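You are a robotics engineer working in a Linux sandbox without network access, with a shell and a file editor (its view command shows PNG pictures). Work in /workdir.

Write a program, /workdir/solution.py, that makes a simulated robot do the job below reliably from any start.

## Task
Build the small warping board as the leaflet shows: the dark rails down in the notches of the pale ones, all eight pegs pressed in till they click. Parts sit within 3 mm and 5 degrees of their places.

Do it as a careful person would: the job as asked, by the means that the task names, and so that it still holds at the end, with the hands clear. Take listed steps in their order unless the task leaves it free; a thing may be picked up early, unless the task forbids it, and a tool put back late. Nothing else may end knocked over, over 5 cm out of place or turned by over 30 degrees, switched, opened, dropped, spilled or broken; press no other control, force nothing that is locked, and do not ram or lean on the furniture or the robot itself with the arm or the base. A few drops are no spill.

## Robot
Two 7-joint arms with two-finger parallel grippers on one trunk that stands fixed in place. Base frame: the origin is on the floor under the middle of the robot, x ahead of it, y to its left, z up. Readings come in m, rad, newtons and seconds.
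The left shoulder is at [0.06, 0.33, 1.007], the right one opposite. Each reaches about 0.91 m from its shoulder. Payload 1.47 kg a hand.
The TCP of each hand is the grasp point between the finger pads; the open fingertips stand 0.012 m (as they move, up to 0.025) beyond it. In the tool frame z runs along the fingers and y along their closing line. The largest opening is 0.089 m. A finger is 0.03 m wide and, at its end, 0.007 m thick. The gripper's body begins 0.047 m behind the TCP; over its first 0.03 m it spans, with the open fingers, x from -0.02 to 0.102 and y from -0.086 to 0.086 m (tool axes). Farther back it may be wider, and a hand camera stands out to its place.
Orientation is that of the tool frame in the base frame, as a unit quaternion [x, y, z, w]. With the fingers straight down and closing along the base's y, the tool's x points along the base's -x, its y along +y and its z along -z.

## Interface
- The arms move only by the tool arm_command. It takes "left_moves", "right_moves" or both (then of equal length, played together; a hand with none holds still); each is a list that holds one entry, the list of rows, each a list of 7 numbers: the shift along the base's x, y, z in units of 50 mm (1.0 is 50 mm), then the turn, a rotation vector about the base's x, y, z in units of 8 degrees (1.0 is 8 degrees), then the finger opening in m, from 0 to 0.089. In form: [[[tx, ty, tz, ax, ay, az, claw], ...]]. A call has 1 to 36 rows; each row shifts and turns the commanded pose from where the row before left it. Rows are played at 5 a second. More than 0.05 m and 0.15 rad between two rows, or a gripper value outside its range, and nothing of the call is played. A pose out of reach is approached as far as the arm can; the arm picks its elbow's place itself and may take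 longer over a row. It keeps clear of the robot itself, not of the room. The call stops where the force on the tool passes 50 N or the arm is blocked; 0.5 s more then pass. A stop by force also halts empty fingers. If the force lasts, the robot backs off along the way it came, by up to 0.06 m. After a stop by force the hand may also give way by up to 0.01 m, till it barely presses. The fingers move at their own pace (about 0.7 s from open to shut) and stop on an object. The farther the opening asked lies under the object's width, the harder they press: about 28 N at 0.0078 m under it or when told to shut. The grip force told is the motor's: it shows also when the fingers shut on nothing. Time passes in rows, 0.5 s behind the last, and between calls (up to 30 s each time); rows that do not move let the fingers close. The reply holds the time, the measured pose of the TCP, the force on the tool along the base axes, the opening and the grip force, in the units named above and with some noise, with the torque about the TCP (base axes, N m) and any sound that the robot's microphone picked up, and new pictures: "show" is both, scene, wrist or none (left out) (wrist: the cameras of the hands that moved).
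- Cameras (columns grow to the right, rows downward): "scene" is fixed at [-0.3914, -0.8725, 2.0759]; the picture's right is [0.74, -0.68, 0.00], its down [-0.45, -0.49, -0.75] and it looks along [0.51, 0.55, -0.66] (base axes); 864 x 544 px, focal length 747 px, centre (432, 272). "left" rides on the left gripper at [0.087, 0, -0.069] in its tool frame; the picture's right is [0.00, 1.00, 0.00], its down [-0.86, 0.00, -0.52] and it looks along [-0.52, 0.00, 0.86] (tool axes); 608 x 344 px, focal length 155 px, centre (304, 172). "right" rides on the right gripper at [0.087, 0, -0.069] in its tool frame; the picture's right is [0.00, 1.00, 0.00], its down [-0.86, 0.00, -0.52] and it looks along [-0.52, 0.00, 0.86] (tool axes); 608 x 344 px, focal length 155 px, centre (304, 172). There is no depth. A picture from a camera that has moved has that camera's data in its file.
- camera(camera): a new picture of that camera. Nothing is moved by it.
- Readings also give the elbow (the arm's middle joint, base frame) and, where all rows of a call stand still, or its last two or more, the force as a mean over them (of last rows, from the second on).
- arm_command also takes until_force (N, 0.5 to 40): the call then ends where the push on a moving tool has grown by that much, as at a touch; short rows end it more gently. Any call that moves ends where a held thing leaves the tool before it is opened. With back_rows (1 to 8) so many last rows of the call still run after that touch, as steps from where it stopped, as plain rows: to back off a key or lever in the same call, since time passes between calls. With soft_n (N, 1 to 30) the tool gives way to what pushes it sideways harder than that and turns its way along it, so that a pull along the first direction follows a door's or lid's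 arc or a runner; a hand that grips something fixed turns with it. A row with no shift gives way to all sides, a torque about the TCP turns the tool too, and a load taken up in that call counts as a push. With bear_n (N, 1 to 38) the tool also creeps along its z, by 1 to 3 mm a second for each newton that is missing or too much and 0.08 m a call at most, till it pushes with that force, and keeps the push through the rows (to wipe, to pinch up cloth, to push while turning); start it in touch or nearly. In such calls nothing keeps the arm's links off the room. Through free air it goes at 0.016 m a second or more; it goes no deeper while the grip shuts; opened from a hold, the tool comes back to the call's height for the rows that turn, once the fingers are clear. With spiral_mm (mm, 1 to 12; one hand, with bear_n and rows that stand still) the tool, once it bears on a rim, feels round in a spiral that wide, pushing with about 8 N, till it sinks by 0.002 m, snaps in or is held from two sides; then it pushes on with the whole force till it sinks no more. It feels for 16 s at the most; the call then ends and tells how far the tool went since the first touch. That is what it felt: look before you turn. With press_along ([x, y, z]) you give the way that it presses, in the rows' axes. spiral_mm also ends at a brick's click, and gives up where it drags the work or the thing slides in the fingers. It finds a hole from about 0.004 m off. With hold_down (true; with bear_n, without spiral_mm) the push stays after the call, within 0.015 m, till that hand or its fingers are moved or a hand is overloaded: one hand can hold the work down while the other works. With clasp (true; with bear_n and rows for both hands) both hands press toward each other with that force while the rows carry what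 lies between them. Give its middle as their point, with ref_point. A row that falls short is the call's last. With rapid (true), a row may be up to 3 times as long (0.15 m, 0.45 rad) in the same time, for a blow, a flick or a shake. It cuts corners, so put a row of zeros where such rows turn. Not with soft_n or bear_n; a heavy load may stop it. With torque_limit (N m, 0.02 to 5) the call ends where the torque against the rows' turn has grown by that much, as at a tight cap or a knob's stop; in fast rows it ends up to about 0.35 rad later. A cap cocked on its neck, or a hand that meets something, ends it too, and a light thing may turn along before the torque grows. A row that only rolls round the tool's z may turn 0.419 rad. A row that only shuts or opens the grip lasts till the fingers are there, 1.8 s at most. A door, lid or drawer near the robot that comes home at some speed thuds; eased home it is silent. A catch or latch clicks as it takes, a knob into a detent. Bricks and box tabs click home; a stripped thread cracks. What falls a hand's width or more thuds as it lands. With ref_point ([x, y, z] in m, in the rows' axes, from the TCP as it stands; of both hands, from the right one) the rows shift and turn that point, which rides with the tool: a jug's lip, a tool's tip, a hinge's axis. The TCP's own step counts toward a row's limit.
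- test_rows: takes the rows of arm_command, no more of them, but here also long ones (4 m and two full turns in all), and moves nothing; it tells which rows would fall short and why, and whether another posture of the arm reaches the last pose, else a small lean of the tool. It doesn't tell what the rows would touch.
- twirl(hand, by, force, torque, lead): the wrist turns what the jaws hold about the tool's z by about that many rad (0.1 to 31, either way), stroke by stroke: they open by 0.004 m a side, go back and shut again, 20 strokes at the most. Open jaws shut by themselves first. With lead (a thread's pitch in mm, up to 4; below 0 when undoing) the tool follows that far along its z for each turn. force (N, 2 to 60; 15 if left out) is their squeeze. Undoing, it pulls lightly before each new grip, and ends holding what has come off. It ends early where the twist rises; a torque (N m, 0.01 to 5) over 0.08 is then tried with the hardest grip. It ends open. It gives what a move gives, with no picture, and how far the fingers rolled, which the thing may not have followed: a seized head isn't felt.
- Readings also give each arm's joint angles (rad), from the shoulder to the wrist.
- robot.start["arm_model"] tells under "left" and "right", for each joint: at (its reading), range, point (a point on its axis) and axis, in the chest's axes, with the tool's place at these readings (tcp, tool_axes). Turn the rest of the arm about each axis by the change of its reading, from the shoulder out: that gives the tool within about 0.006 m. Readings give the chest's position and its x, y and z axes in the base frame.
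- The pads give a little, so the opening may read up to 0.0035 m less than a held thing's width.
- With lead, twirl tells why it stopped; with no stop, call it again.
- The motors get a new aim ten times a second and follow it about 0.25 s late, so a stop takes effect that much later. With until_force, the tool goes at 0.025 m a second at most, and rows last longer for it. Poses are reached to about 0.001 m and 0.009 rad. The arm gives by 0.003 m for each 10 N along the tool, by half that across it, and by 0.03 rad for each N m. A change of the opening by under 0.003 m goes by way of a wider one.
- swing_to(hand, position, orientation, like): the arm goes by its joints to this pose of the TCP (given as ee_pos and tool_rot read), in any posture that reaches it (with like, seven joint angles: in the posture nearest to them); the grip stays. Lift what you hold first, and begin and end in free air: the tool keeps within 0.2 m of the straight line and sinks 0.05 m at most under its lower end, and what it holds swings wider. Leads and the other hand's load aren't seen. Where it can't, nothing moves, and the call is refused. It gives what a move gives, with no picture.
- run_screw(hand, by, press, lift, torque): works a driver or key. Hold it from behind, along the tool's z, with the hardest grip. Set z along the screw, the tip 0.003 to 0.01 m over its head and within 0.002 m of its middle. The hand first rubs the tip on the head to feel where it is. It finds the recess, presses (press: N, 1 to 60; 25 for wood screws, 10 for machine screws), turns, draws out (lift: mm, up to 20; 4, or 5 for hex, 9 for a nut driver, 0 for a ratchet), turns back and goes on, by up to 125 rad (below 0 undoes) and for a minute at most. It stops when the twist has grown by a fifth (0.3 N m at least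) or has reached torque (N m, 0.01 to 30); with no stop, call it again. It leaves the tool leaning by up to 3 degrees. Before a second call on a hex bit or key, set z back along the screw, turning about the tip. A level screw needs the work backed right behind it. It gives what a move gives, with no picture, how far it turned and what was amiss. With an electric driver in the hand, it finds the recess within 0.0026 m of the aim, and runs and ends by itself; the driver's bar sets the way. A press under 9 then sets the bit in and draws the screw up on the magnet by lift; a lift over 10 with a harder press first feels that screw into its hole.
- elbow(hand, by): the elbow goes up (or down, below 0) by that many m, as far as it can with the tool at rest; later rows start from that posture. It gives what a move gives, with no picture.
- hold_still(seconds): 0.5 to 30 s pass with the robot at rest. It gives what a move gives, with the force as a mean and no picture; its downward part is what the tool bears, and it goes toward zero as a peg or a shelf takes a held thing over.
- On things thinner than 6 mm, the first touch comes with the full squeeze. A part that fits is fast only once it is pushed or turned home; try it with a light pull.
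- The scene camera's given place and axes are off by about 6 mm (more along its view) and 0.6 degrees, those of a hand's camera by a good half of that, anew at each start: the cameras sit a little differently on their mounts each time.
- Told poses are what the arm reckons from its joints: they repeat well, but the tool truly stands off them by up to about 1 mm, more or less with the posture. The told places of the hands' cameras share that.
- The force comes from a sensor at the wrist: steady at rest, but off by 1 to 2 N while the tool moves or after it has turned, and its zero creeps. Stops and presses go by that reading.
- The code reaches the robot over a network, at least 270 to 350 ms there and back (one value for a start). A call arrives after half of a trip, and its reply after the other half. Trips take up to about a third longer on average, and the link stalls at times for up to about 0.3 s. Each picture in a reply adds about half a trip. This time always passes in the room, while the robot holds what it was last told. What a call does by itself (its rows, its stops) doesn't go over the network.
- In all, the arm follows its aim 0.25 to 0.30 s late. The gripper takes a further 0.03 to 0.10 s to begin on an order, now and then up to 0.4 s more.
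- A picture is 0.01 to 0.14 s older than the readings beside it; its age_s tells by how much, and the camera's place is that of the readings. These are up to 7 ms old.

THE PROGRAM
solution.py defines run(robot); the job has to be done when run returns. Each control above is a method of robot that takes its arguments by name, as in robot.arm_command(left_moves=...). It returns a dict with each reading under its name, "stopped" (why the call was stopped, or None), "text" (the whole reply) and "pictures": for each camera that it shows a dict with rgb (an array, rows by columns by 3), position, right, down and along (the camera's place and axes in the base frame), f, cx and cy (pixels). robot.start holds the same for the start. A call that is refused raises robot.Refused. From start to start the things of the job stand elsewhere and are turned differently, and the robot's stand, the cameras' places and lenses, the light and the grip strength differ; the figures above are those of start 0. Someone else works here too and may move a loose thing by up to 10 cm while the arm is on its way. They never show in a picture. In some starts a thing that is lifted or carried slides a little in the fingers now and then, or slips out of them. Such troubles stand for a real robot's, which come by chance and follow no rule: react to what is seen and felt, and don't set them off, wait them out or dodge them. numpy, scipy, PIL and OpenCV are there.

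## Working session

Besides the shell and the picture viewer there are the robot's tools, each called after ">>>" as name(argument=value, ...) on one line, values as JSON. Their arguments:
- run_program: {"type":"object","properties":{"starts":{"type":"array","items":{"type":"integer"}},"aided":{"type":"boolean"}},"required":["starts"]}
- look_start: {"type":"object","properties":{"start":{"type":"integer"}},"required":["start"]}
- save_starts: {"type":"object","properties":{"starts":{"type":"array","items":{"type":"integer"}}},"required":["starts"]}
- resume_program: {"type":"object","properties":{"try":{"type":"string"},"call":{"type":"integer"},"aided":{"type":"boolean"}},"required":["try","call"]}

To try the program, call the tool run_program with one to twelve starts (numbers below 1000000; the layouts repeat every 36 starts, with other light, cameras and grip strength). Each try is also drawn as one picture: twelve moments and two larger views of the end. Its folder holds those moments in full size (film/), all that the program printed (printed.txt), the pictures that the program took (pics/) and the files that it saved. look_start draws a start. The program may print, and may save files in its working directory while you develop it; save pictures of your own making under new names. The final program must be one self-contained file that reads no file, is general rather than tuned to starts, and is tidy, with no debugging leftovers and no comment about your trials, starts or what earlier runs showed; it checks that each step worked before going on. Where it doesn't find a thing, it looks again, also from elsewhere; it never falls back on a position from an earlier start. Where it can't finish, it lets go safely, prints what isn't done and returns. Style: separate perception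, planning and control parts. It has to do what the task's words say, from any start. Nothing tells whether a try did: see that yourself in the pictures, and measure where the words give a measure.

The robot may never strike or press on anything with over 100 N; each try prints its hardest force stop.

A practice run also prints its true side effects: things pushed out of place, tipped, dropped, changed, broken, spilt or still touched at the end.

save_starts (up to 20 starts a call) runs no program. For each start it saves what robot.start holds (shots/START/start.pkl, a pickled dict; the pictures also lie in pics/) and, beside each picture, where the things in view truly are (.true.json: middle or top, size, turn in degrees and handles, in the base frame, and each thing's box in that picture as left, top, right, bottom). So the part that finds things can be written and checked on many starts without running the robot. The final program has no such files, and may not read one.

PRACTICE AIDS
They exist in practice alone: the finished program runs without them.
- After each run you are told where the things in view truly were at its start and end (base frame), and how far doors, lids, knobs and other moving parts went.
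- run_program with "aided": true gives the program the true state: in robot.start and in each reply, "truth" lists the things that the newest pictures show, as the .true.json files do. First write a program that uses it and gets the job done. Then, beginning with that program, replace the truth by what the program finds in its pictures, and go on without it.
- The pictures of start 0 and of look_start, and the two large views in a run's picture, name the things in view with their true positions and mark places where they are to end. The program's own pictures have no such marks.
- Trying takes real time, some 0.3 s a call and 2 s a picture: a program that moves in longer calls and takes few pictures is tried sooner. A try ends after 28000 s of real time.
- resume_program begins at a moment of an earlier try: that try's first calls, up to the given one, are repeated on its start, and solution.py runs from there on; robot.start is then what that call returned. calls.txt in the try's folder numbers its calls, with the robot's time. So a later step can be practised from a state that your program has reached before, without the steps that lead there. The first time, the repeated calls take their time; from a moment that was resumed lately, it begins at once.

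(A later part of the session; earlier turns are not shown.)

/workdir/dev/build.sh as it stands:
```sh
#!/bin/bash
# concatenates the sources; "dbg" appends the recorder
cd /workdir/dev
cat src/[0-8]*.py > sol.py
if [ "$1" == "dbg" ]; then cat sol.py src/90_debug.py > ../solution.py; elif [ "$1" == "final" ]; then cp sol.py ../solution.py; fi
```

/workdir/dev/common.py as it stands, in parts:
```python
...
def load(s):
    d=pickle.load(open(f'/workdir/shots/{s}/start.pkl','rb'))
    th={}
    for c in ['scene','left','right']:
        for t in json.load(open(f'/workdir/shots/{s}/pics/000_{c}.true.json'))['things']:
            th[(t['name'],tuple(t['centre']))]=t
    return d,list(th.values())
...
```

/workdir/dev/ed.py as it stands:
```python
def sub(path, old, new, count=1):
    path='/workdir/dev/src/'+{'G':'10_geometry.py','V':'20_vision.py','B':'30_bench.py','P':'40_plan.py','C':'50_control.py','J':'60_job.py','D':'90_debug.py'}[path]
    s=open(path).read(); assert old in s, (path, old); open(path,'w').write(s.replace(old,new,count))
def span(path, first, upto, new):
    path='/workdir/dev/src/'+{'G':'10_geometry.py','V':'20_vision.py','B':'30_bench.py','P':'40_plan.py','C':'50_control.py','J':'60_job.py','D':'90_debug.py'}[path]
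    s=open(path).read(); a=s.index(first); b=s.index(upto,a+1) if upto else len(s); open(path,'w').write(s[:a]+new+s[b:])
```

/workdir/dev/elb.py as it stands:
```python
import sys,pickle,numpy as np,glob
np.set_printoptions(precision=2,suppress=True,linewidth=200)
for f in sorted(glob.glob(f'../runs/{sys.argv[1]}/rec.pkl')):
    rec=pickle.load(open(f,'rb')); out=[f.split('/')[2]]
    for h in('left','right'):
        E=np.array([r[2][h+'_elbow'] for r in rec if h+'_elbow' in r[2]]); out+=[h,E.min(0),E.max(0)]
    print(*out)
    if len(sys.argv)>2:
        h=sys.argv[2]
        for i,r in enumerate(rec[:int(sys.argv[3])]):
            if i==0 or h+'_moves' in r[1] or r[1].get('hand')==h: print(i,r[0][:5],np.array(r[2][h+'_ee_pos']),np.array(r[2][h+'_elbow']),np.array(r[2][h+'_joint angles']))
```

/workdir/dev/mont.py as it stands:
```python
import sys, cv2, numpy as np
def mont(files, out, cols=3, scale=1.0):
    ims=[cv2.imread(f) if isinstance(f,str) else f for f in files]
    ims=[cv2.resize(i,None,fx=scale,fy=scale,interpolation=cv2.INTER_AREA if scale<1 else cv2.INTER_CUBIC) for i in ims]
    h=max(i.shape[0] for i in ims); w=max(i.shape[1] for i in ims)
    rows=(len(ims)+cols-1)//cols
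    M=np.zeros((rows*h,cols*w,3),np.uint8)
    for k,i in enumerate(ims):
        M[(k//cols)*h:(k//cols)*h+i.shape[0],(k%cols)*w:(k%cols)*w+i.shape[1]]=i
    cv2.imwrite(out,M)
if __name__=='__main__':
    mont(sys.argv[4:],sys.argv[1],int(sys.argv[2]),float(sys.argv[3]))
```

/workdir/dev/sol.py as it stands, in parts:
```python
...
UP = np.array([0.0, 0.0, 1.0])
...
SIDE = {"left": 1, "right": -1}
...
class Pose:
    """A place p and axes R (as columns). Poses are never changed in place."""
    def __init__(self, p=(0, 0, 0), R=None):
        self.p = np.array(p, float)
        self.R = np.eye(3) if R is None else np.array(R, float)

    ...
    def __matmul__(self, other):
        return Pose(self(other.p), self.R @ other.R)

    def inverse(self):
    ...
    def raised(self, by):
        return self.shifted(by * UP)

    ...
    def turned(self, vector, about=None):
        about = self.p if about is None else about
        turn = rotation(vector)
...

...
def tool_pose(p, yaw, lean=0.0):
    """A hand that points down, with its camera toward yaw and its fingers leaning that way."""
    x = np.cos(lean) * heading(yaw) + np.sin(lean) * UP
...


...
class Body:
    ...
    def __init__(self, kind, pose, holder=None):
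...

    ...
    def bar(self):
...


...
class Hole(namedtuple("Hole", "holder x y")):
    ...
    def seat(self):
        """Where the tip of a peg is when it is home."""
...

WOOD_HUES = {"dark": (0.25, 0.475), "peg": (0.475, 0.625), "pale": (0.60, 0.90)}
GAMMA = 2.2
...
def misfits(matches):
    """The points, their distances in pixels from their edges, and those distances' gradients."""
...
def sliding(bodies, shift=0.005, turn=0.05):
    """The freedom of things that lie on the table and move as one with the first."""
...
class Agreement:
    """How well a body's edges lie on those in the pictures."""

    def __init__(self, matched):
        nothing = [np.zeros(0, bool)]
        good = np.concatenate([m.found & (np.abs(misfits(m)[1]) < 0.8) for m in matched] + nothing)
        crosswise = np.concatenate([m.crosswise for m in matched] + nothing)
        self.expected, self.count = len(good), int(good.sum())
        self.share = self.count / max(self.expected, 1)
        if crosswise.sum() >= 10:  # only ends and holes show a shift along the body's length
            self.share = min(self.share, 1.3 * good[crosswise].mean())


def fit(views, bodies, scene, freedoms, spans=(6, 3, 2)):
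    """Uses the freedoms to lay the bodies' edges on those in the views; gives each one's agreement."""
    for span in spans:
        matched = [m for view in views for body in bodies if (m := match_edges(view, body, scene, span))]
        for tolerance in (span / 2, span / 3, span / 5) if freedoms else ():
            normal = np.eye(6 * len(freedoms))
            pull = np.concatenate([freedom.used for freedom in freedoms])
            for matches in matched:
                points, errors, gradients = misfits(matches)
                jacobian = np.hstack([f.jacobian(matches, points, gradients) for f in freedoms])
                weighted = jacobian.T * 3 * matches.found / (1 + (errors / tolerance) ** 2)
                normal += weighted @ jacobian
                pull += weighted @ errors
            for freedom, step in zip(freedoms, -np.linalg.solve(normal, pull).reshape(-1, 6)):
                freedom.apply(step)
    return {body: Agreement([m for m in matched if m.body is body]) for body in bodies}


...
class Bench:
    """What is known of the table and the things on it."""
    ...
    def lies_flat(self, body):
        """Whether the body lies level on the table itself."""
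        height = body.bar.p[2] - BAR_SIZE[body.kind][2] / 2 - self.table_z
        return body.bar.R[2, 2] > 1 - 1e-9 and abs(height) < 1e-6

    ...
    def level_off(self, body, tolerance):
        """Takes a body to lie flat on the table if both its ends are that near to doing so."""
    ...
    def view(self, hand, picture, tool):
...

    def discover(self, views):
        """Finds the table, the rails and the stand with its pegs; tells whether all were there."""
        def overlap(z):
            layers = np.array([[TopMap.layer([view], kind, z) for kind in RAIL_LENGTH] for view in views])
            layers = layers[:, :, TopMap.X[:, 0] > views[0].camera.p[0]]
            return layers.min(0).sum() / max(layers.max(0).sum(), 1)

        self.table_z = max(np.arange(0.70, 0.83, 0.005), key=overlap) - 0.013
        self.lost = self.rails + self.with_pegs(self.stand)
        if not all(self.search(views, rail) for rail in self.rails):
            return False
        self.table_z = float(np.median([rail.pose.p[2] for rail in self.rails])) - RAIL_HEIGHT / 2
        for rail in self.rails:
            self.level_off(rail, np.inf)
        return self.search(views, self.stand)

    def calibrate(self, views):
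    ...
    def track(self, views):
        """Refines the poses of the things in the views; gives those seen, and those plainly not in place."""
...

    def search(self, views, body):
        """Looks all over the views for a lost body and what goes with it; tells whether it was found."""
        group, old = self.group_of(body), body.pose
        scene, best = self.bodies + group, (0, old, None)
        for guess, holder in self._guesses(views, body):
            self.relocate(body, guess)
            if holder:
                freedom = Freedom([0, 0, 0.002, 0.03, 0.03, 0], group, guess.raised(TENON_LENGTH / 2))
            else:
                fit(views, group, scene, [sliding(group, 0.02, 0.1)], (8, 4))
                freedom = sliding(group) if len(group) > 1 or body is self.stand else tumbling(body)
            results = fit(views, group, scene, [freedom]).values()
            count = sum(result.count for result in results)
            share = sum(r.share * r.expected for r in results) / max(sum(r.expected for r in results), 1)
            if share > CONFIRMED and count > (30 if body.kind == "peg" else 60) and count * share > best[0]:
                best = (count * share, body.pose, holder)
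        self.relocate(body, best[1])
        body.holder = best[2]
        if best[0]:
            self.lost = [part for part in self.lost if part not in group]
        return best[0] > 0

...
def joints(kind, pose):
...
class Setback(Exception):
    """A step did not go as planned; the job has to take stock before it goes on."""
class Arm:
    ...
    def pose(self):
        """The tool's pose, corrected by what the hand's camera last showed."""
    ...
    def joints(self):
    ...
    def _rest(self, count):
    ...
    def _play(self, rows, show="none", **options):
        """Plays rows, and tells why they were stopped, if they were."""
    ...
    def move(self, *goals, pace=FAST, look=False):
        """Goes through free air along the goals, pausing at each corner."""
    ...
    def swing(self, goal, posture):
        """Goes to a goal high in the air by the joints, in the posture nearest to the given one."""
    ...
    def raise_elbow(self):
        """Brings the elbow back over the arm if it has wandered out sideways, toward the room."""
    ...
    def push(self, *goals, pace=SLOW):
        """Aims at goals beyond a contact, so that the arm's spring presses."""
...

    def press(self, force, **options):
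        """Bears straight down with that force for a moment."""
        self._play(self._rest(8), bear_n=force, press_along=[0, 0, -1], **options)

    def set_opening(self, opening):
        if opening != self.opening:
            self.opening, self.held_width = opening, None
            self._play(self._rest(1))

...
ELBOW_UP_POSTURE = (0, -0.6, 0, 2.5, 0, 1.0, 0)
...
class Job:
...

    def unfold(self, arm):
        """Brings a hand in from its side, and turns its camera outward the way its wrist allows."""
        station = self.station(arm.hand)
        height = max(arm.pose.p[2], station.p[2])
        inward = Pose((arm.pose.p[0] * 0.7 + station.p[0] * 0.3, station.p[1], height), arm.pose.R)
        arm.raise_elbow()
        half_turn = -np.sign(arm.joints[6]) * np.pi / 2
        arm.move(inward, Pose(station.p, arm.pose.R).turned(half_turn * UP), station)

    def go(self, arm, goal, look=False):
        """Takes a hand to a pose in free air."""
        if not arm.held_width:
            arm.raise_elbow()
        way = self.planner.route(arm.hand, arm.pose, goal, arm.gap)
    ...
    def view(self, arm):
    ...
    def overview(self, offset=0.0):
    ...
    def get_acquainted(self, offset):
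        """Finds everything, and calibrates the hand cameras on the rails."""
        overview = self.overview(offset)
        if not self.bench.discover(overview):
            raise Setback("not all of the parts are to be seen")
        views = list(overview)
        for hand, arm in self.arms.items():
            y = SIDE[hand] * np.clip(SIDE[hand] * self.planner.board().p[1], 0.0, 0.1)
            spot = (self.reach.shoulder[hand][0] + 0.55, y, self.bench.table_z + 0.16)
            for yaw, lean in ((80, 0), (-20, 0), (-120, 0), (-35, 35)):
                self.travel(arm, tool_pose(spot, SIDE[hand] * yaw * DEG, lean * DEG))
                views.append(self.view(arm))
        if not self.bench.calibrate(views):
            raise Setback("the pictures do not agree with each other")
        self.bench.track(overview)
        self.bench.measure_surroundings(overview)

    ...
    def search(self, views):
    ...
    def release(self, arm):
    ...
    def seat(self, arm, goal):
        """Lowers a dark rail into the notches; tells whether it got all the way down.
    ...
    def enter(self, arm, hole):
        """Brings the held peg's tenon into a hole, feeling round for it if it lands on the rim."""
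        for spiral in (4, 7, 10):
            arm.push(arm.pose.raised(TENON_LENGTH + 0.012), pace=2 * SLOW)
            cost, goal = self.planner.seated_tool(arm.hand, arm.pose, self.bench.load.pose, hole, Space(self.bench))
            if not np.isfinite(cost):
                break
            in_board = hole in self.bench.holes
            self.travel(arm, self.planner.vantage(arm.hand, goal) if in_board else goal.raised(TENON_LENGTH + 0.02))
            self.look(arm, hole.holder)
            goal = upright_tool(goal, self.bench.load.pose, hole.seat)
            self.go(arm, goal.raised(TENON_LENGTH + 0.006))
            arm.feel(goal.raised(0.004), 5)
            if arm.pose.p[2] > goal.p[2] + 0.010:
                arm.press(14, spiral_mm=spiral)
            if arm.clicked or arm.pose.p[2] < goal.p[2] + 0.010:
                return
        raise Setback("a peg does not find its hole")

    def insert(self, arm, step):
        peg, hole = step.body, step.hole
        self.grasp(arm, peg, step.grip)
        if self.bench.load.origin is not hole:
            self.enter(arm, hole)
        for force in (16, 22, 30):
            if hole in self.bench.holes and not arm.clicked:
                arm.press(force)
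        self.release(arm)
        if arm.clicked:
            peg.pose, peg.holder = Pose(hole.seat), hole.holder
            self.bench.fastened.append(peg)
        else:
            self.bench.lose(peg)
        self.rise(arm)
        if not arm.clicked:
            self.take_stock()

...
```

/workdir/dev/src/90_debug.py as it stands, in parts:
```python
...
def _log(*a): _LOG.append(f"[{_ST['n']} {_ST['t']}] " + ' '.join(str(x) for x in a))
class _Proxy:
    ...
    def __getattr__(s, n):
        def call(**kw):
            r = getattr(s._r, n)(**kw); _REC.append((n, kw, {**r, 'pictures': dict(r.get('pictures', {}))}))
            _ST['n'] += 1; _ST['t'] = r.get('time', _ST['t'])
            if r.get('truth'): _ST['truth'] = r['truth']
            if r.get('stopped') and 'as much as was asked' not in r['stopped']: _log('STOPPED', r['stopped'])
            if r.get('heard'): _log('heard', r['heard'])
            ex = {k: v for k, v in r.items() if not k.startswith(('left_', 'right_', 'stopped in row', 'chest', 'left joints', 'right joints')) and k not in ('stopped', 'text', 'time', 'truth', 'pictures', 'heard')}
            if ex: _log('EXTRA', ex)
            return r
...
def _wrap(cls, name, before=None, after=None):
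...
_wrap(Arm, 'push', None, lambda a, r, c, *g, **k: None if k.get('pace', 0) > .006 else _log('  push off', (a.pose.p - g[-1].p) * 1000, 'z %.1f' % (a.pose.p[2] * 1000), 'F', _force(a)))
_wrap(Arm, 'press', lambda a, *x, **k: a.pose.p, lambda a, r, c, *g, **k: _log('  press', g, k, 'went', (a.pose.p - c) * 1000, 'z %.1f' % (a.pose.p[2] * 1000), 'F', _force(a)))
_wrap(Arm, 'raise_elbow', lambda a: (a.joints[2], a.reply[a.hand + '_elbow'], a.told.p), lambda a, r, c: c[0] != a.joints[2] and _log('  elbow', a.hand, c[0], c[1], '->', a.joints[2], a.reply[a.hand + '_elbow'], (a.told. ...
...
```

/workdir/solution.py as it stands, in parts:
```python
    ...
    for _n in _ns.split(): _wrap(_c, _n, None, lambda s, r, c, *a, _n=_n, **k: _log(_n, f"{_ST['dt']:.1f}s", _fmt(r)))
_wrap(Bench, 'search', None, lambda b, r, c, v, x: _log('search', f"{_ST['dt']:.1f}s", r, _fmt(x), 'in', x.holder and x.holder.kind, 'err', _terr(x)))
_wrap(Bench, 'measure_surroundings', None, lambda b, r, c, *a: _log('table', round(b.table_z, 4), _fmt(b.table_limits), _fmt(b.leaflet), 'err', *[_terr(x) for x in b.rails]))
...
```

```bash
cd /workdir/dev; export OMP_NUM_THREADS=1 OPENBLAS_NUM_THREADS=1; cat > e.py <<'E'
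from ed import *
sub('G','''        return Pose(self(other.p), self.R @ other.R)
''','''        axes = self.R @ other.R
        return Pose(self(other.p), 1.5 * axes - 0.5 * axes @ axes.T @ axes)  # keeps the axes square
''')
sub('V','"pale": (0.60, 0.90)','"pale": (0.60, 1.10)')
sub('V','''    def __init__(self, matched):
        nothing''','''    def __init__(self, matched, tolerance):
        nothing''')
sub('V','np.abs(misfits(m)[1]) < 0.8)','np.abs(misfits(m)[1]) < tolerance)')
sub('V','Agreement([m for m in matched if m.body is body])','Agreement([m for m in matched if m.body is body], 0.4 * span)')
span('B','    def discover','        def overlap','''    def discover(self, views):
        """Finds the table and the rails roughly; tells whether all four were there."""
''')
sub('B','if not all(self.search(views, rail) for rail in self.rails):','if not all(self.search(views, rail, spans=(6, 5)) for rail in self.rails):')
sub('B','''            self.level_off(rail, np.inf)
        return self.search(views, self.stand)
''','''            self.level_off(rail, np.inf)
        return True
''')
sub('B','def search(self, views, body):','def search(self, views, body, spans=(6, 3, 2)):')
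sub('B','results = fit(views, group, scene, [freedom]).values()','results = fit(views, group, scene, [freedom], spans).values()')
sub('B','return body.bar.R[2, 2] > 1 - 1e-9 and abs(height) < 1e-6','return np.linalg.norm(body.bar.R[:, 2] - UP) < 1e-4 and abs(height) < 1e-5')
sub('J','''            raise Setback("not all of the parts are to be seen")''','''            raise Setback("not all of the rails are to be seen")''')
sub('J','''        self.bench.track(overview)
''','''        if not self.bench.search(overview, self.bench.stand):
            raise Setback("the peg stand is not to be seen")
        self.bench.track(overview)
''')
span('J','    def unfold','    def go','''    def unfold(self, arm):
        """Brings a hand in from its side, turns its camera outward, and puts the arm in its usual posture.

        The posture is changed where the upper arm stands upright, so that the elbow does not swing out.
        """
        ahead = tool_pose(self.reach.shoulder[arm.hand] + (0.47, -0.05 * SIDE[arm.hand], 0.04), 0)
        inward = Pose((0.7 * arm.pose.p[0] + 0.3 * ahead.p[0], *ahead.p[1:]), arm.pose.R)
        half_turn = -SIDE[arm.hand] * np.sign(arm.joints[6]) * np.pi / 2
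        arm.move(inward.turned(0.4 * half_turn * UP), Pose(ahead.p, arm.pose.R).turned(half_turn * UP), ahead)
        arm.raise_elbow()
        arm.swing(ahead, ELBOW_UP_POSTURE)

''')
sub('J','''        for force in (16, 22, 30):
            if hole in self.bench.holes and not arm.clicked:
                arm.press(force)
        self.release(arm)
''','''        home = arm.pose.raised(hole.seat[2] - arm.pose(self.bench.load.pose.p)[2])
        for depth in (0.008, 0.013, 0.018):
            if hole in self.bench.holes and not arm.clicked:
                arm.push(home.raised(-depth))
        arm.push(home.raised(0.001))
        self.release(arm)
''')
sub('J','arm.press(14, spiral_mm=spiral)','arm.feel_round(spiral)')
span('C','    def press','    def set_opening','''    def feel_round(self, millimetres):
        """Bears down and feels for a hole in a spiral that wide."""
        self._play(self._rest(8), bear_n=14, press_along=[0, 0, -1], spiral_mm=millimetres)

''')
sub('D',"_wrap(Arm, 'press',","_wrap(Arm, 'feel_round',")
sub('D',"            if ex: _log('EXTRA', ex)","            if ex and n != 'elbow': _log('EXTRA', ex)")
sub('D',"'as much as was asked' not in r['stopped']:","'as much as was asked' not in r['stopped'] and 'sank and bears' not in r['stopped']:")
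E
python3 e.py; ./build.sh dbg; cat > x9.py <<'E'
import sys,glob,numpy as np
import sol as S
from x6 import overview
np.set_printoptions(precision=2,suppress=True,linewidth=250)
done=set()
for run in sorted(glob.glob('../runs/0*'))[::-1]:
    s=int(run.split('start')[1])
    if s in done: continue
    try: got=overview(run)
    except Exception as e: continue
    if not got: continue
    done.add(s); b=S.Bench(); V=[b.view(h,*got[h]) for h in S.SIDE]
    ok=b.discover(V); r=S.fit(V,b.bodies,b.bodies,[],(5,))
    print(s,ok,round(b.table_z,4),[round(a.share,2) for a in r.values()],flush=True)
E
python3 x9.py
```

```text
7 True 0.7447 [0.97, 0.49, 0.93, 0.92]
6 True 0.7383 [1.0, 0.9, 0.98, 0.97]
3 True 0.7371 [0.56, 0.85, 0.94, 0.57]
1 True 0.7354 [0.99, 0.96, 0.76, 0.85]
8 True 0.7468 [np.float64(0.89), np.float64(0.12), 0.92, 0.97]
4 True 0.7429 [0.99, 0.9, 0.96, 0.66]
2 True 0.7447 [0.96, 0.97, 0.98, 0.99]
0 True 0.7439 [0.65, 0.82, np.float64(0.88), np.float64(0.71)]
5 True 0.7363 [1.0, 0.99, 0.96, 0.98]
18 True 0.7299 [0.98, 1.0, 0.92, 0.59]
```

```bash
cd /workdir/dev; export OMP_NUM_THREADS=1 OPENBLAS_NUM_THREADS=1; cat > e.py <<'E'
from ed import *
sub('B','''            self.level_off(rail, np.inf)
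        return True
''','''            self.level_off(rail, np.inf)
        fit(views, self.rails, self.rails, [sliding([rail]) for rail in self.rails], (7, 5))
        return True
''')
E
python3 e.py; ./build.sh dbg; cat > lg.sh <<'E'
#!/bin/bash
# short log:  lg.sh GLOB
for f in /workdir/runs/$1/log.txt; do echo "== $(basename $(dirname $f)) $(tail -1 $f | cut -d' ' -f1,2) snaps $(grep -c 'heard snap' $f) steps $(grep -c next_step $f) $(grep ' table ' $f | tail -1 | cut -d' ' -f4)"; grep -h "SETBACK\|STOPPED\|Error\|heard\|out of reach" $f | grep -v "heard snap$" | cut -c1-150; done
E
chmod +x lg.sh
```

```text
(no output)
```

>>> run_program(starts=[1,3,6,7,11,21,25,27], aided=true)

```text
start 1: the program ran to its end; ended at 27 s after 10 calls; force stops 0; side effects: none; picture: runs/012_start1/film.png
truly, at the start (base frame, m): long pale rail middle [0.585, -0.136, 0.75], turned 104.0 degrees; long pale rail middle [0.734, -0.068, 0.75], turned -85.0 degrees; short dark rail middle [0.694, -0.374, 0.75], turned 15.0 degrees; short dark rail middle [0.721, -0.461, 0.75], turned 177.0 degrees; board peg middle [0.584, 0.273, 0.793], turned -161.0 degrees; board peg middle [0.6, 0.226, 0.793], turned -161.0 degrees; board peg middle [0.617, 0.179, 0.793], turned -161.0 degrees; board peg middle [0.633, 0.132, 0.793], turned -161.0 degrees; board peg middle [0.64, 0.293, 0.793], turned -161.0 degrees; board peg middle [0.657, 0.246, 0.793], turned -161.0 degrees; board peg middle [0.673, 0.199, 0.793], turned -161.0 degrees; board peg middle [0.69, 0.152, 0.793], turned -161.0 degrees; door lever middle [0.339, 0.622, 1.021], turned to -0.0 degrees (shut 0.0, open 40.0); door middle [0.05, 0.622, 0.999], turned to 0.0 degrees (shut 0.0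, open 100.0)
truly, at the end (base frame, m): long pale rail middle [0.585, -0.136, 0.75], turned 104.0 degrees; long pale rail middle [0.734, -0.068, 0.75], turned -85.0 degrees; short dark rail middle [0.694, -0.374, 0.75], turned 15.0 degrees; short dark rail middle [0.721, -0.461, 0.75], turned 177.0 degrees; board peg middle [0.584, 0.273, 0.793], turned -161.0 degrees; board peg middle [0.6, 0.226, 0.793], turned -161.0 degrees; board peg middle [0.617, 0.179, 0.793], turned -161.0 degrees; board peg middle [0.633, 0.132, 0.793], turned -161.0 degrees; board peg middle [0.64, 0.293, 0.793], turned -161.0 degrees; board peg middle [0.657, 0.246, 0.793], turned -161.0 degrees; board peg middle [0.673, 0.199, 0.793], turned -161.0 degrees; board peg middle [0.69, 0.152, 0.793], turned -161.0 degrees; peg stand middle [0.637, 0.213, 0.752], turned -71.0 degrees; door lever middle [0.339, 0.622, 1.021], turned to -0.0 degrees (shut 0.0, open 40.0)
truly, parts that move: door lever turns from 0 (shut) to 40 (open) degrees: -0 at the start, -0 to -0 on the way, -0 at the end; door turns from 0 (shut) to 100 (open) degrees: 0 at the start, 0 to 0 on the way, 0 at the end
Not done: the four rails are not joined, and no peg is in.
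CRASH TypeError: <lambda>() got an unexpected keyword argument 'spans'

start 3: the program ran to its end; ended at 26 s after 10 calls; force stops 0; side effects: none; picture: runs/012_start3/film.png
truly, at the start (base frame, m): long pale rail middle [0.619, -0.002, 0.75], turned 89.0 degrees; long pale rail middle [0.749, -0.027, 0.75], turned -75.0 degrees; short dark rail middle [0.556, -0.239, 0.75], turned -91.0 degrees; short dark rail middle [0.79, -0.31, 0.75], turned 82.0 degrees; board peg middle [0.653, 0.357, 0.793], turned 159.0 degrees; board peg middle [0.636, 0.31, 0.793], turned 159.0 degrees; board peg middle [0.618, 0.263, 0.793], turned 159.0 degrees; board peg middle [0.601, 0.216, 0.793], turned 159.0 degrees; board peg middle [0.709, 0.336, 0.793], turned 159.0 degrees; board peg middle [0.692, 0.289, 0.793], turned 159.0 degrees; board peg middle [0.674, 0.242, 0.793], turned 159.0 degrees; board peg middle [0.657, 0.195, 0.793], turned 159.0 degrees; peg stand middle [0.655, 0.276, 0.752], turned -111.0 degrees; leaflet middle [0.936, 0.187, 0.873], turned -90.0 degrees
truly, at the end (base frame, m): long pale rail middle [0.619, -0.002, 0.75], turned 89.0 degrees; long pale rail middle [0.749, -0.027, 0.75], turned -75.0 degrees; short dark rail middle [0.556, -0.239, 0.75], turned -91.0 degrees; short dark rail middle [0.79, -0.31, 0.75], turned 82.0 degrees; board peg middle [0.653, 0.357, 0.793], turned 159.0 degrees; board peg middle [0.636, 0.31, 0.793], turned 159.0 degrees; board peg middle [0.618, 0.263, 0.793], turned 159.0 degrees; board peg middle [0.601, 0.216, 0.793], turned 159.0 degrees; board peg middle [0.709, 0.336, 0.793], turned 159.0 degrees; board peg middle [0.692, 0.289, 0.793], turned 159.0 degrees; board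 peg middle [0.674, 0.242, 0.793], turned 159.0 degrees; board peg middle [0.657, 0.195, 0.793], turned 159.0 degrees; peg stand middle [0.655, 0.276, 0.752], turned -111.0 degrees; door lever middle [0.339, 0.722, 1.021], turned to -0.0 degrees (shut 0.0, open 40.0)
truly, parts that move: door lever turns from 0 (shut) to 40 (open) degrees: -0 at the start, -0 to -0 on the way, -0 at the end
Not done: the four rails are not joined, and no peg is in.
CRASH TypeError: <lambda>() got an unexpected keyword argument 'spans'

start 6: the program ran to its end; ended at 25 s after 10 calls; force stops 0; side effects: none; picture: runs/012_start6/film.png
truly, at the start (base frame, m): long pale rail middle [0.625, -0.082, 0.75], turned 74.0 degrees; long pale rail middle [0.752, -0.136, 0.75], turned 97.0 degrees; short dark rail middle [0.679, -0.355, 0.75], turned -12.0 degrees; short dark rail middle [0.674, -0.477, 0.75], turned -7.0 degrees; board peg middle [0.632, 0.246, 0.793], turned -146.0 degrees; board peg middle [0.66, 0.205, 0.793], turned -146.0 degrees; board peg middle [0.688, 0.163, 0.793], turned -146.0 degrees; board peg middle [0.717, 0.122, 0.793], turned -146.0 degrees; board peg middle [0.682, 0.28, 0.793], turned -146.0 degrees; board peg middle [0.71, 0.238, 0.793], turned -146.0 degrees; board peg middle [0.738, 0.197, 0.793], turned -146.0 degrees; board peg middle [0.766, 0.156, 0.793], turned -146.0 degrees; peg stand middle [0.699, 0.201, 0.752], turned -56.0 degrees
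truly, at the end (base frame, m): long pale rail middle [0.625, -0.082, 0.75], turned 74.0 degrees; long pale rail middle [0.752, -0.136, 0.75], turned 97.0 degrees; short dark rail middle [0.679, -0.355, 0.75], turned -12.0 degrees; short dark rail middle [0.674, -0.477, 0.75], turned -7.0 degrees; board peg middle [0.632, 0.246, 0.793], turned -146.0 degrees; board peg middle [0.66, 0.205, 0.793], turned -146.0 degrees; board peg middle [0.688, 0.163, 0.793], turned -146.0 degrees; board peg middle [0.717, 0.122, 0.793], turned -146.0 degrees; board peg middle [0.682, 0.28, 0.793], turned -146.0 degrees; board peg middle [0.71, 0.238, 0.793], turned -146.0 degrees; board peg middle [0.738, 0.197, 0.793], turned -146.0 degrees; board peg middle [0.766, 0.156, 0.793], turned -146.0 degrees; door lever middle [0.339, 0.622, 1.021], turned to -0.0 degrees (shut 0.0, open 40.0); peg stand middle [0.699, 0.201, 0.752], turned -56.0 degrees
truly, parts that move: door lever turns from 0 (shut) to 40 (open) degrees: -0 at the start, -0 to -0 on the way, -0 at the end
Not done: the four rails are not joined, and no peg is in.
CRASH TypeError: <lambda>() got an unexpected keyword argument 'spans'

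start 7: the program ran to its end; ended at 24 s after 9 calls; force stops 0; side effects: none; picture: runs/012_start7/film.png
truly, at the start (base frame, m): long pale rail middle [0.591, 0.103, 0.75], turned 68.0 degrees; long pale rail middle [0.766, 0.231, 0.75], turned 96.0 degrees; short dark rail middle [0.646, -0.124, 0.75], turned 9.0 degrees; short dark rail middle [0.726, -0.279, 0.75], turned 4.0 degrees; board peg middle [0.637, 0.481, 0.793], turned 146.0 degrees; board peg middle [0.61, 0.44, 0.793], turned 146.0 degrees; board peg middle [0.582, 0.398, 0.793], turned 146.0 degrees; board peg middle [0.555, 0.356, 0.793], turned 146.0 degrees; board peg middle [0.687, 0.448, 0.793], turned 146.0 degrees; board peg middle [0.66, 0.406, 0.793], turned 146.0 degrees; board peg middle [0.632, 0.365, 0.793], turned 146.0 degrees; board peg middle [0.605, 0.323, 0.793], turned 146.0 degrees; peg stand middle [0.621, 0.402, 0.752], turned -124.0 degrees
truly, at the end (base frame, m): long pale rail middle [0.591, 0.103, 0.75], turned 68.0 degrees; long pale rail middle [0.766, 0.231, 0.75], turned 96.0 degrees; short dark rail middle [0.646, -0.124, 0.75], turned 9.0 degrees; short dark rail middle [0.726, -0.279, 0.75], turned 4.0 degrees; board peg middle [0.637, 0.481, 0.793], turned 146.0 degrees; board peg middle [0.61, 0.44, 0.793], turned 146.0 degrees; board peg middle [0.582, 0.398, 0.793], turned 146.0 degrees; board peg middle [0.555, 0.356, 0.793], turned 146.0 degrees; board peg middle [0.687, 0.448, 0.793], turned 146.0 degrees; board peg middle [0.66, 0.406, 0.793], turned 146.0 degrees; board peg middle [0.632, 0.365, 0.793], turned 146.0 degrees; board peg middle [0.605, 0.323, 0.793], turned 146.0 degrees; peg stand middle [0.621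, 0.402, 0.752], turned -124.0 degrees
Not done: the four rails are not joined, and no peg is in.
CRASH TypeError: <lambda>() got an unexpected keyword argument 'spans'

start 11: the program ran to its end; ended at 28 s after 11 calls; force stops 0; side effects: none; picture: runs/012_start11/film.png
truly, at the start (base frame, m): long pale rail middle [0.656, -0.046, 0.75], turned 163.0 degrees; long pale rail middle [0.693, 0.271, 0.75], turned 84.0 degrees; short dark rail middle [0.666, -0.162, 0.75], turned 3.0 degrees; short dark rail middle [0.819, -0.276, 0.75], turned 164.0 degrees; board peg middle [0.538, 0.322, 0.793], turned -172.0 degrees; board peg middle [0.545, 0.273, 0.793], turned -172.0 degrees; board peg middle [0.552, 0.223, 0.793], turned -172.0 degrees; board peg middle [0.559, 0.174, 0.793], turned -172.0 degrees; board peg middle [0.597, 0.331, 0.793], turned -172.0 degrees; board peg middle [0.604, 0.281, 0.793], turned -172.0 degrees; board peg middle [0.611, 0.232, 0.793], turned -172.0 degrees; board peg middle [0.618, 0.182, 0.793], turned -172.0 degrees; peg stand middle [0.578, 0.252, 0.752], turned -82.0 degrees
truly, at the end (base frame, m): long pale rail middle [0.656, -0.046, 0.75], turned 163.0 degrees; long pale rail middle [0.693, 0.271, 0.75], turned 84.0 degrees; short dark rail middle [0.666, -0.162, 0.75], turned 3.0 degrees; short dark rail middle [0.819, -0.276, 0.75], turned 164.0 degrees; board peg middle [0.538, 0.322, 0.793], turned -172.0 degrees; board peg middle [0.545, 0.273, 0.793], turned -172.0 degrees; board peg middle [0.552, 0.223, 0.793], turned -172.0 degrees; board peg middle [0.559, 0.174, 0.793], turned -172.0 degrees; board peg middle [0.597, 0.331, 0.793], turned -172.0 degrees; board peg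 middle [0.604, 0.281, 0.793], turned -172.0 degrees; board peg middle [0.611, 0.232, 0.793], turned -172.0 degrees; board peg middle [0.618, 0.182, 0.793], turned -172.0 degrees; peg stand middle [0.578, 0.252, 0.752], turned -82.0 degrees
Not done: the four rails are not joined, and no peg is in.
CRASH TypeError: <lambda>() got an unexpected keyword argument 'spans'

start 21: the program ran to its end; ended at 25 s after 9 calls; force stops 0; side effects: none; picture: runs/012_start21/film.png
truly, at the start (base frame, m): long pale rail middle [0.575, 0.087, 0.75], turned -90.0 degrees; long pale rail middle [0.662, 0.008, 0.75], turned -97.0 degrees; short dark rail middle [0.692, -0.202, 0.75], turned 8.0 degrees; short dark rail middle [0.634, -0.298, 0.75], turned 0.0 degrees; board peg middle [0.692, 0.483, 0.793], turned 174.0 degrees; board peg middle [0.686, 0.433, 0.793], turned 174.0 degrees; board peg middle [0.681, 0.384, 0.793], turned 174.0 degrees; board peg middle [0.675, 0.334, 0.793], turned 174.0 degrees; board peg middle [0.751, 0.477, 0.793], turned 174.0 degrees; board peg middle [0.746, 0.427, 0.793], turned 174.0 degrees; board peg middle [0.74, 0.377, 0.793], turned 174.0 degrees; board peg middle [0.735, 0.327, 0.793], turned 174.0 degrees; peg stand middle [0.713, 0.405, 0.752], turned -96.0 degrees; leaflet middle [0.903, 0.301, 0.873], turned -94.0 degrees
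truly, at the end (base frame, m): long pale rail middle [0.575, 0.087, 0.75], turned -90.0 degrees; long pale rail middle [0.662, 0.008, 0.75], turned -97.0 degrees; short dark rail middle [0.692, -0.202, 0.75], turned 8.0 degrees; short dark rail middle [0.634, -0.298, 0.75], turned 0.0 degrees; board peg middle [0.692, 0.483, 0.793], turned 174.0 degrees; board peg middle [0.686, 0.433, 0.793], turned 174.0 degrees; board peg middle [0.681, 0.384, 0.793], turned 174.0 degrees; board peg middle [0.675, 0.334, 0.793], turned 174.0 degrees; board peg middle [0.751, 0.477, 0.793], turned 174.0 degrees; board peg middle [0.746, 0.427, 0.793], turned 174.0 degrees; board peg middle [0.74, 0.377, 0.793], turned 174.0 degrees; board peg middle [0.735, 0.327, 0.793], turned 174.0 degrees; peg stand middle [0.713, 0.405, 0.752], turned -96.0 degrees
Not done: the four rails are not joined, and no peg is in.
CRASH TypeError: <lambda>() got an unexpected keyword argument 'spans'

start 25: the program ran to its end; ended at 28 s after 12 calls; force stops 0; side effects: none; picture: runs/012_start25/film.png
truly, at the start (base frame, m): long pale rail middle [0.571, 0.063, 0.75], turned -85.0 degrees; long pale rail middle [0.754, 0.12, 0.75], turned -85.0 degrees; short dark rail middle [0.56, -0.232, 0.75], turned 95.0 degrees; short dark rail middle [0.82, -0.263, 0.75], turned 4.0 degrees; board peg middle [0.584, 0.465, 0.793], turned -174.0 degrees; board peg middle [0.589, 0.416, 0.793], turned -174.0 degrees; board peg middle [0.594, 0.366, 0.793], turned -174.0 degrees; board peg middle [0.599, 0.316, 0.793], turned -174.0 degrees; board peg middle [0.644, 0.471, 0.793], turned -174.0 degrees; board peg middle [0.649, 0.421, 0.793], turned -174.0 degrees;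 board peg middle [0.654, 0.372, 0.793], turned -174.0 degrees; board peg middle [0.659, 0.322, 0.793], turned -174.0 degrees; peg stand middle [0.621, 0.394, 0.752], turned -84.0 degrees; leaflet middle [0.931, 0.275, 0.873], turned -90.0 degrees
truly, at the end (base frame, m): long pale rail middle [0.571, 0.063, 0.75], turned -85.0 degrees; long pale rail middle [0.754, 0.12, 0.75], turned -85.0 degrees; short dark rail middle [0.56, -0.232, 0.75], turned 95.0 degrees; short dark rail middle [0.82, -0.263, 0.75], turned 4.0 degrees; board peg middle [0.584, 0.465, 0.793], turned -174.0 degrees; board peg middle [0.589, 0.416, 0.793], turned -174.0 degrees; board peg middle [0.594, 0.366, 0.793], turned -174.0 degrees; board peg middle [0.599, 0.316, 0.793], turned -174.0 degrees; board peg middle [0.644, 0.471, 0.793], turned -174.0 degrees; board peg middle [0.649, 0.421, 0.793], turned -174.0 degrees; board peg middle [0.654, 0.372, 0.793], turned -174.0 degrees; board peg middle [0.659, 0.322, 0.793], turned -174.0 degrees; peg stand middle [0.621, 0.394, 0.752], turned -84.0 degrees
Not done: the four rails are not joined, and no peg is in.
CRASH TypeError: <lambda>() got an unexpected keyword argument 'spans'

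start 27: the program ran to its end; ended at 26 s after 10 calls; force stops 0; side effects: none; picture: runs/012_start27/film.png
truly, at the start (base frame, m): long pale rail middle [0.606, -0.085, 0.75], turned -78.0 degrees; long pale rail middle [0.748, -0.058, 0.75], turned -95.0 degrees; short dark rail middle [0.643, -0.271, 0.75], turned 1.0 degrees; short dark rail middle [0.615, -0.365, 0.75], turned -19.0 degrees; board peg middle [0.56, 0.365, 0.793], turned 177.0 degrees; board peg middle [0.557, 0.315, 0.793], turned 177.0 degrees; board peg middle [0.555, 0.265, 0.793], turned 177.0 degrees; board peg middle [0.552, 0.215, 0.793], turned 177.0 degrees; board peg middle [0.62, 0.362, 0.793], turned 177.0 degrees; board peg middle [0.617, 0.312, 0.793], turned 177.0 degrees; board peg middle [0.615, 0.262, 0.793], turned 177.0 degrees; board peg middle [0.612, 0.212, 0.793], turned 177.0 degrees; peg stand middle [0.586, 0.288, 0.752], turned -93.0 degrees; leaflet middle [0.913, 0.249, 0.873], turned -88.0 degrees
truly, at the end (base frame, m): long pale rail middle [0.606, -0.085, 0.75], turned -78.0 degrees; long pale rail middle [0.748, -0.058, 0.75], turned -95.0 degrees; short dark rail middle [0.643, -0.271, 0.75], turned 1.0 degrees; short dark rail middle [0.615, -0.365, 0.75], turned -19.0 degrees; board peg middle [0.56, 0.365, 0.793], turned 177.0 degrees; board peg middle [0.557, 0.315, 0.793], turned 177.0 degrees; board peg middle [0.555, 0.265, 0.793], turned 177.0 degrees; board peg middle [0.552, 0.215, 0.793], turned 177.0 degrees; board peg middle [0.62, 0.362, 0.793], turned 177.0 degrees; board peg middle [0.617, 0.312, 0.793], turned 177.0 degrees; board peg middle [0.615, 0.262, 0.793], turned 177.0 degrees; board peg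 middle [0.612, 0.212, 0.793], turned 177.0 degrees; peg stand middle [0.586, 0.288, 0.752], turned -93.0 degrees; door lever middle [0.339, 0.722, 1.021], turned to -0.0 degrees (shut 0.0, open 40.0)
truly, parts that move: door lever turns from 0 (shut) to 40 (open) degrees: -0 at the start, -0 to -0 on the way, -0 at the end
Not done: the four rails are not joined, and no peg is in.
CRASH TypeError: <lambda>() got an unexpected keyword argument 'spans'
```

```bash
cd /workdir/dev; export OMP_NUM_THREADS=1 OPENBLAS_NUM_THREADS=1; python3 - <<'E'
from ed import *
sub('D',"lambda b, r, c, v, x: _log('search'","lambda b, r, c, v, x, **k: _log('search'")
E
./build.sh dbg; ./lg.sh '012*' | grep -v ==; python3 elb.py '012*'; python3 elb.py '012_start25' left 12; python3 elb.py '012_start11' right 12; CODE=/workdir/solution.py TAIL=2 python3 replay.py 012_start3; python3 x9.py | head -8
```

```text
TypeError: <lambda>() got an unexpected keyword argument 'spans'
TypeError: <lambda>() got an unexpected keyword argument 'spans'
TypeError: <lambda>() got an unexpected keyword argument 'spans'
TypeError: <lambda>() got an unexpected keyword argument 'spans'
TypeError: <lambda>() got an unexpected keyword argument 'spans'
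TypeError: <lambda>() got an unexpected keyword argument 'spans'
TypeError: <lambda>() got an unexpected keyword argument 'spans'
TypeError: <lambda>() got an unexpected keyword argument 'spans'
012_start1 left [-0.05  0.22  1.27] [0.11 0.32 1.3 ] right [-0.04 -0.49  1.23] [ 0.17 -0.33  1.3 ]
012_start11 left [-0.04  0.33  1.28] [0.11 0.41 1.3 ] right [-0.04 -0.46  1.23] [ 0.2  -0.33  1.3 ]
012_start21 left [-0.04  0.32  1.25] [0.11 0.49 1.3 ] right [-0.04 -0.34  1.28] [ 0.11 -0.33  1.3 ]
012_start25 left [-0.04  0.33  1.21] [0.17 0.51 1.3 ] right [-0.04 -0.38  1.28] [ 0.11 -0.33  1.3 ]
012_start27 left [-0.04  0.33  1.27] [0.15 0.44 1.3 ] right [-0.05 -0.36  1.27] [ 0.19 -0.31  1.3 ]
012_start3 left [-0.03  0.33  1.26] [0.18 0.44 1.3 ] right [-0.04 -0.36  1.29] [ 0.11 -0.32  1.3 ]
012_start6 left [-0.04  0.33  1.28] [0.11 0.37 1.3 ] right [-0.03 -0.46  1.27] [ 0.11 -0.33  1.3 ]
012_start7 left [-0.04  0.24  1.29] [0.11 0.34 1.3 ] right [-0.04 -0.34  1.28] [ 0.11 -0.31  1.3 ]
012_start25 left [-0.04  0.33  1.21] [0.17 0.51 1.3 ] right [-0.04 -0.38  1.28] [ 0.11 -0.33  1.3 ]
0 start [0.56 0.34 1.01] [0.17 0.51 1.21] [ 1.88 -0.81 -1.44  1.77 -0.8   1.52 -2.59]
1 arm_c [0.53 0.28 1.05] [0.11 0.34 1.3 ] [ 1.42 -0.08 -1.26  1.84 -0.08  1.33  0.17]
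2 elbow [0.53 0.28 1.05] [0.11 0.34 1.3 ] [ 1.42 -0.08 -1.26  1.84 -0.08  1.33  0.17]
3 swing [0.53 0.28 1.05] [0.11 0.33 1.3 ] [ 0.45 -0.02 -0.34  1.84 -0.01  1.33  0.12]
7 elbow [0.53 0.28 1.05] [0.11 0.33 1.3 ] [ 0.45 -0.02 -0.34  1.84 -0.01  1.33  0.12]
8 arm_c [0.49 0.3  1.05] [-0.04  0.38  1.28] [ 0.36 -0.56 -0.25  2.52 -0.3   0.64  0.3 ]
11 arm_c [0.49 0.3  1.05] [-0.04  0.38  1.28] [ 0.36 -0.56 -0.25  2.52 -0.3   0.65  0.3 ]
012_start11 left [-0.04  0.33  1.28] [0.11 0.41 1.3 ] right [-0.04 -0.46  1.23] [ 0.2  -0.33  1.3 ]
0 start [ 0.58 -0.27  1.  ] [ 0.2  -0.46  1.23] [-1.01  0.67  1.5   1.69 -0.68  1.43 -2.56]
4 arm_c [ 0.53 -0.28  1.05] [ 0.11 -0.34  1.3 ] [-1.75  0.07  1.9   1.84 -0.07  1.33  0.16]
5 elbow [ 0.53 -0.28  1.05] [ 0.11 -0.34  1.3 ] [-1.75  0.07  1.9   1.84 -0.07  1.33  0.16]
6 swing [ 0.53 -0.28  1.05] [ 0.11 -0.33  1.3 ] [ 0.16 -0.02 -0.05  1.84 -0.    1.33  0.11]
9 arm_c [ 0.49 -0.3   1.05] [-0.04 -0.34  1.28] [ 0.12 -0.54 -0.03  2.52 -0.11  0.62  0.15]
11 arm_c [ 0.49 -0.3   1.05] [-0.04 -0.34  1.28] [ 0.12 -0.54 -0.03  2.52 -0.11  0.62  0.15]
Not done: the four rails are not joined, and no peg is in.
[10 25.9]   level_off dark [-0.6 -0.3]
[10 25.9] discover 6.3s True
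7 True 0.7461 [1.0, 0.95, 0.98, 0.92]
6 True 0.7383 [1.0, 0.91, 0.98, 0.99]
3 True 0.7376 [0.98, 0.85, 0.93, 0.65]
27 True 0.7419 [0.97, 0.97, 0.93, 0.93]
25 True 0.7323 [1.0, 1.0, 0.99, 0.87]
21 True 0.743 [0.97, np.float64(0.86), 0.97, 0.92]
11 True 0.7366 [0.99, 0.92, 0.88, 0.8]
1 True 0.7356 [0.99, 0.96, 0.96, 0.93]Traceback (most recent call last):
  File "/workdir/dev/x9.py", line 14, in <module>
    print(s,ok,round(b.table_z,4),[round(a.share,2) for a in r.values()],flush=True)
    ~~~~~^^^^^^^^^^^^^^^^^^^^^^^^^^^^^^^^^^^^^^^^^^^^^^^^^^^^^^^^^^^^^^^^^^^^^^^^^^^
BrokenPipeError: [Errno 32] Broken pipe
Exception ignored on flushing sys.stdout:
BrokenPipeError: [Errno 32] Broken pipe
```

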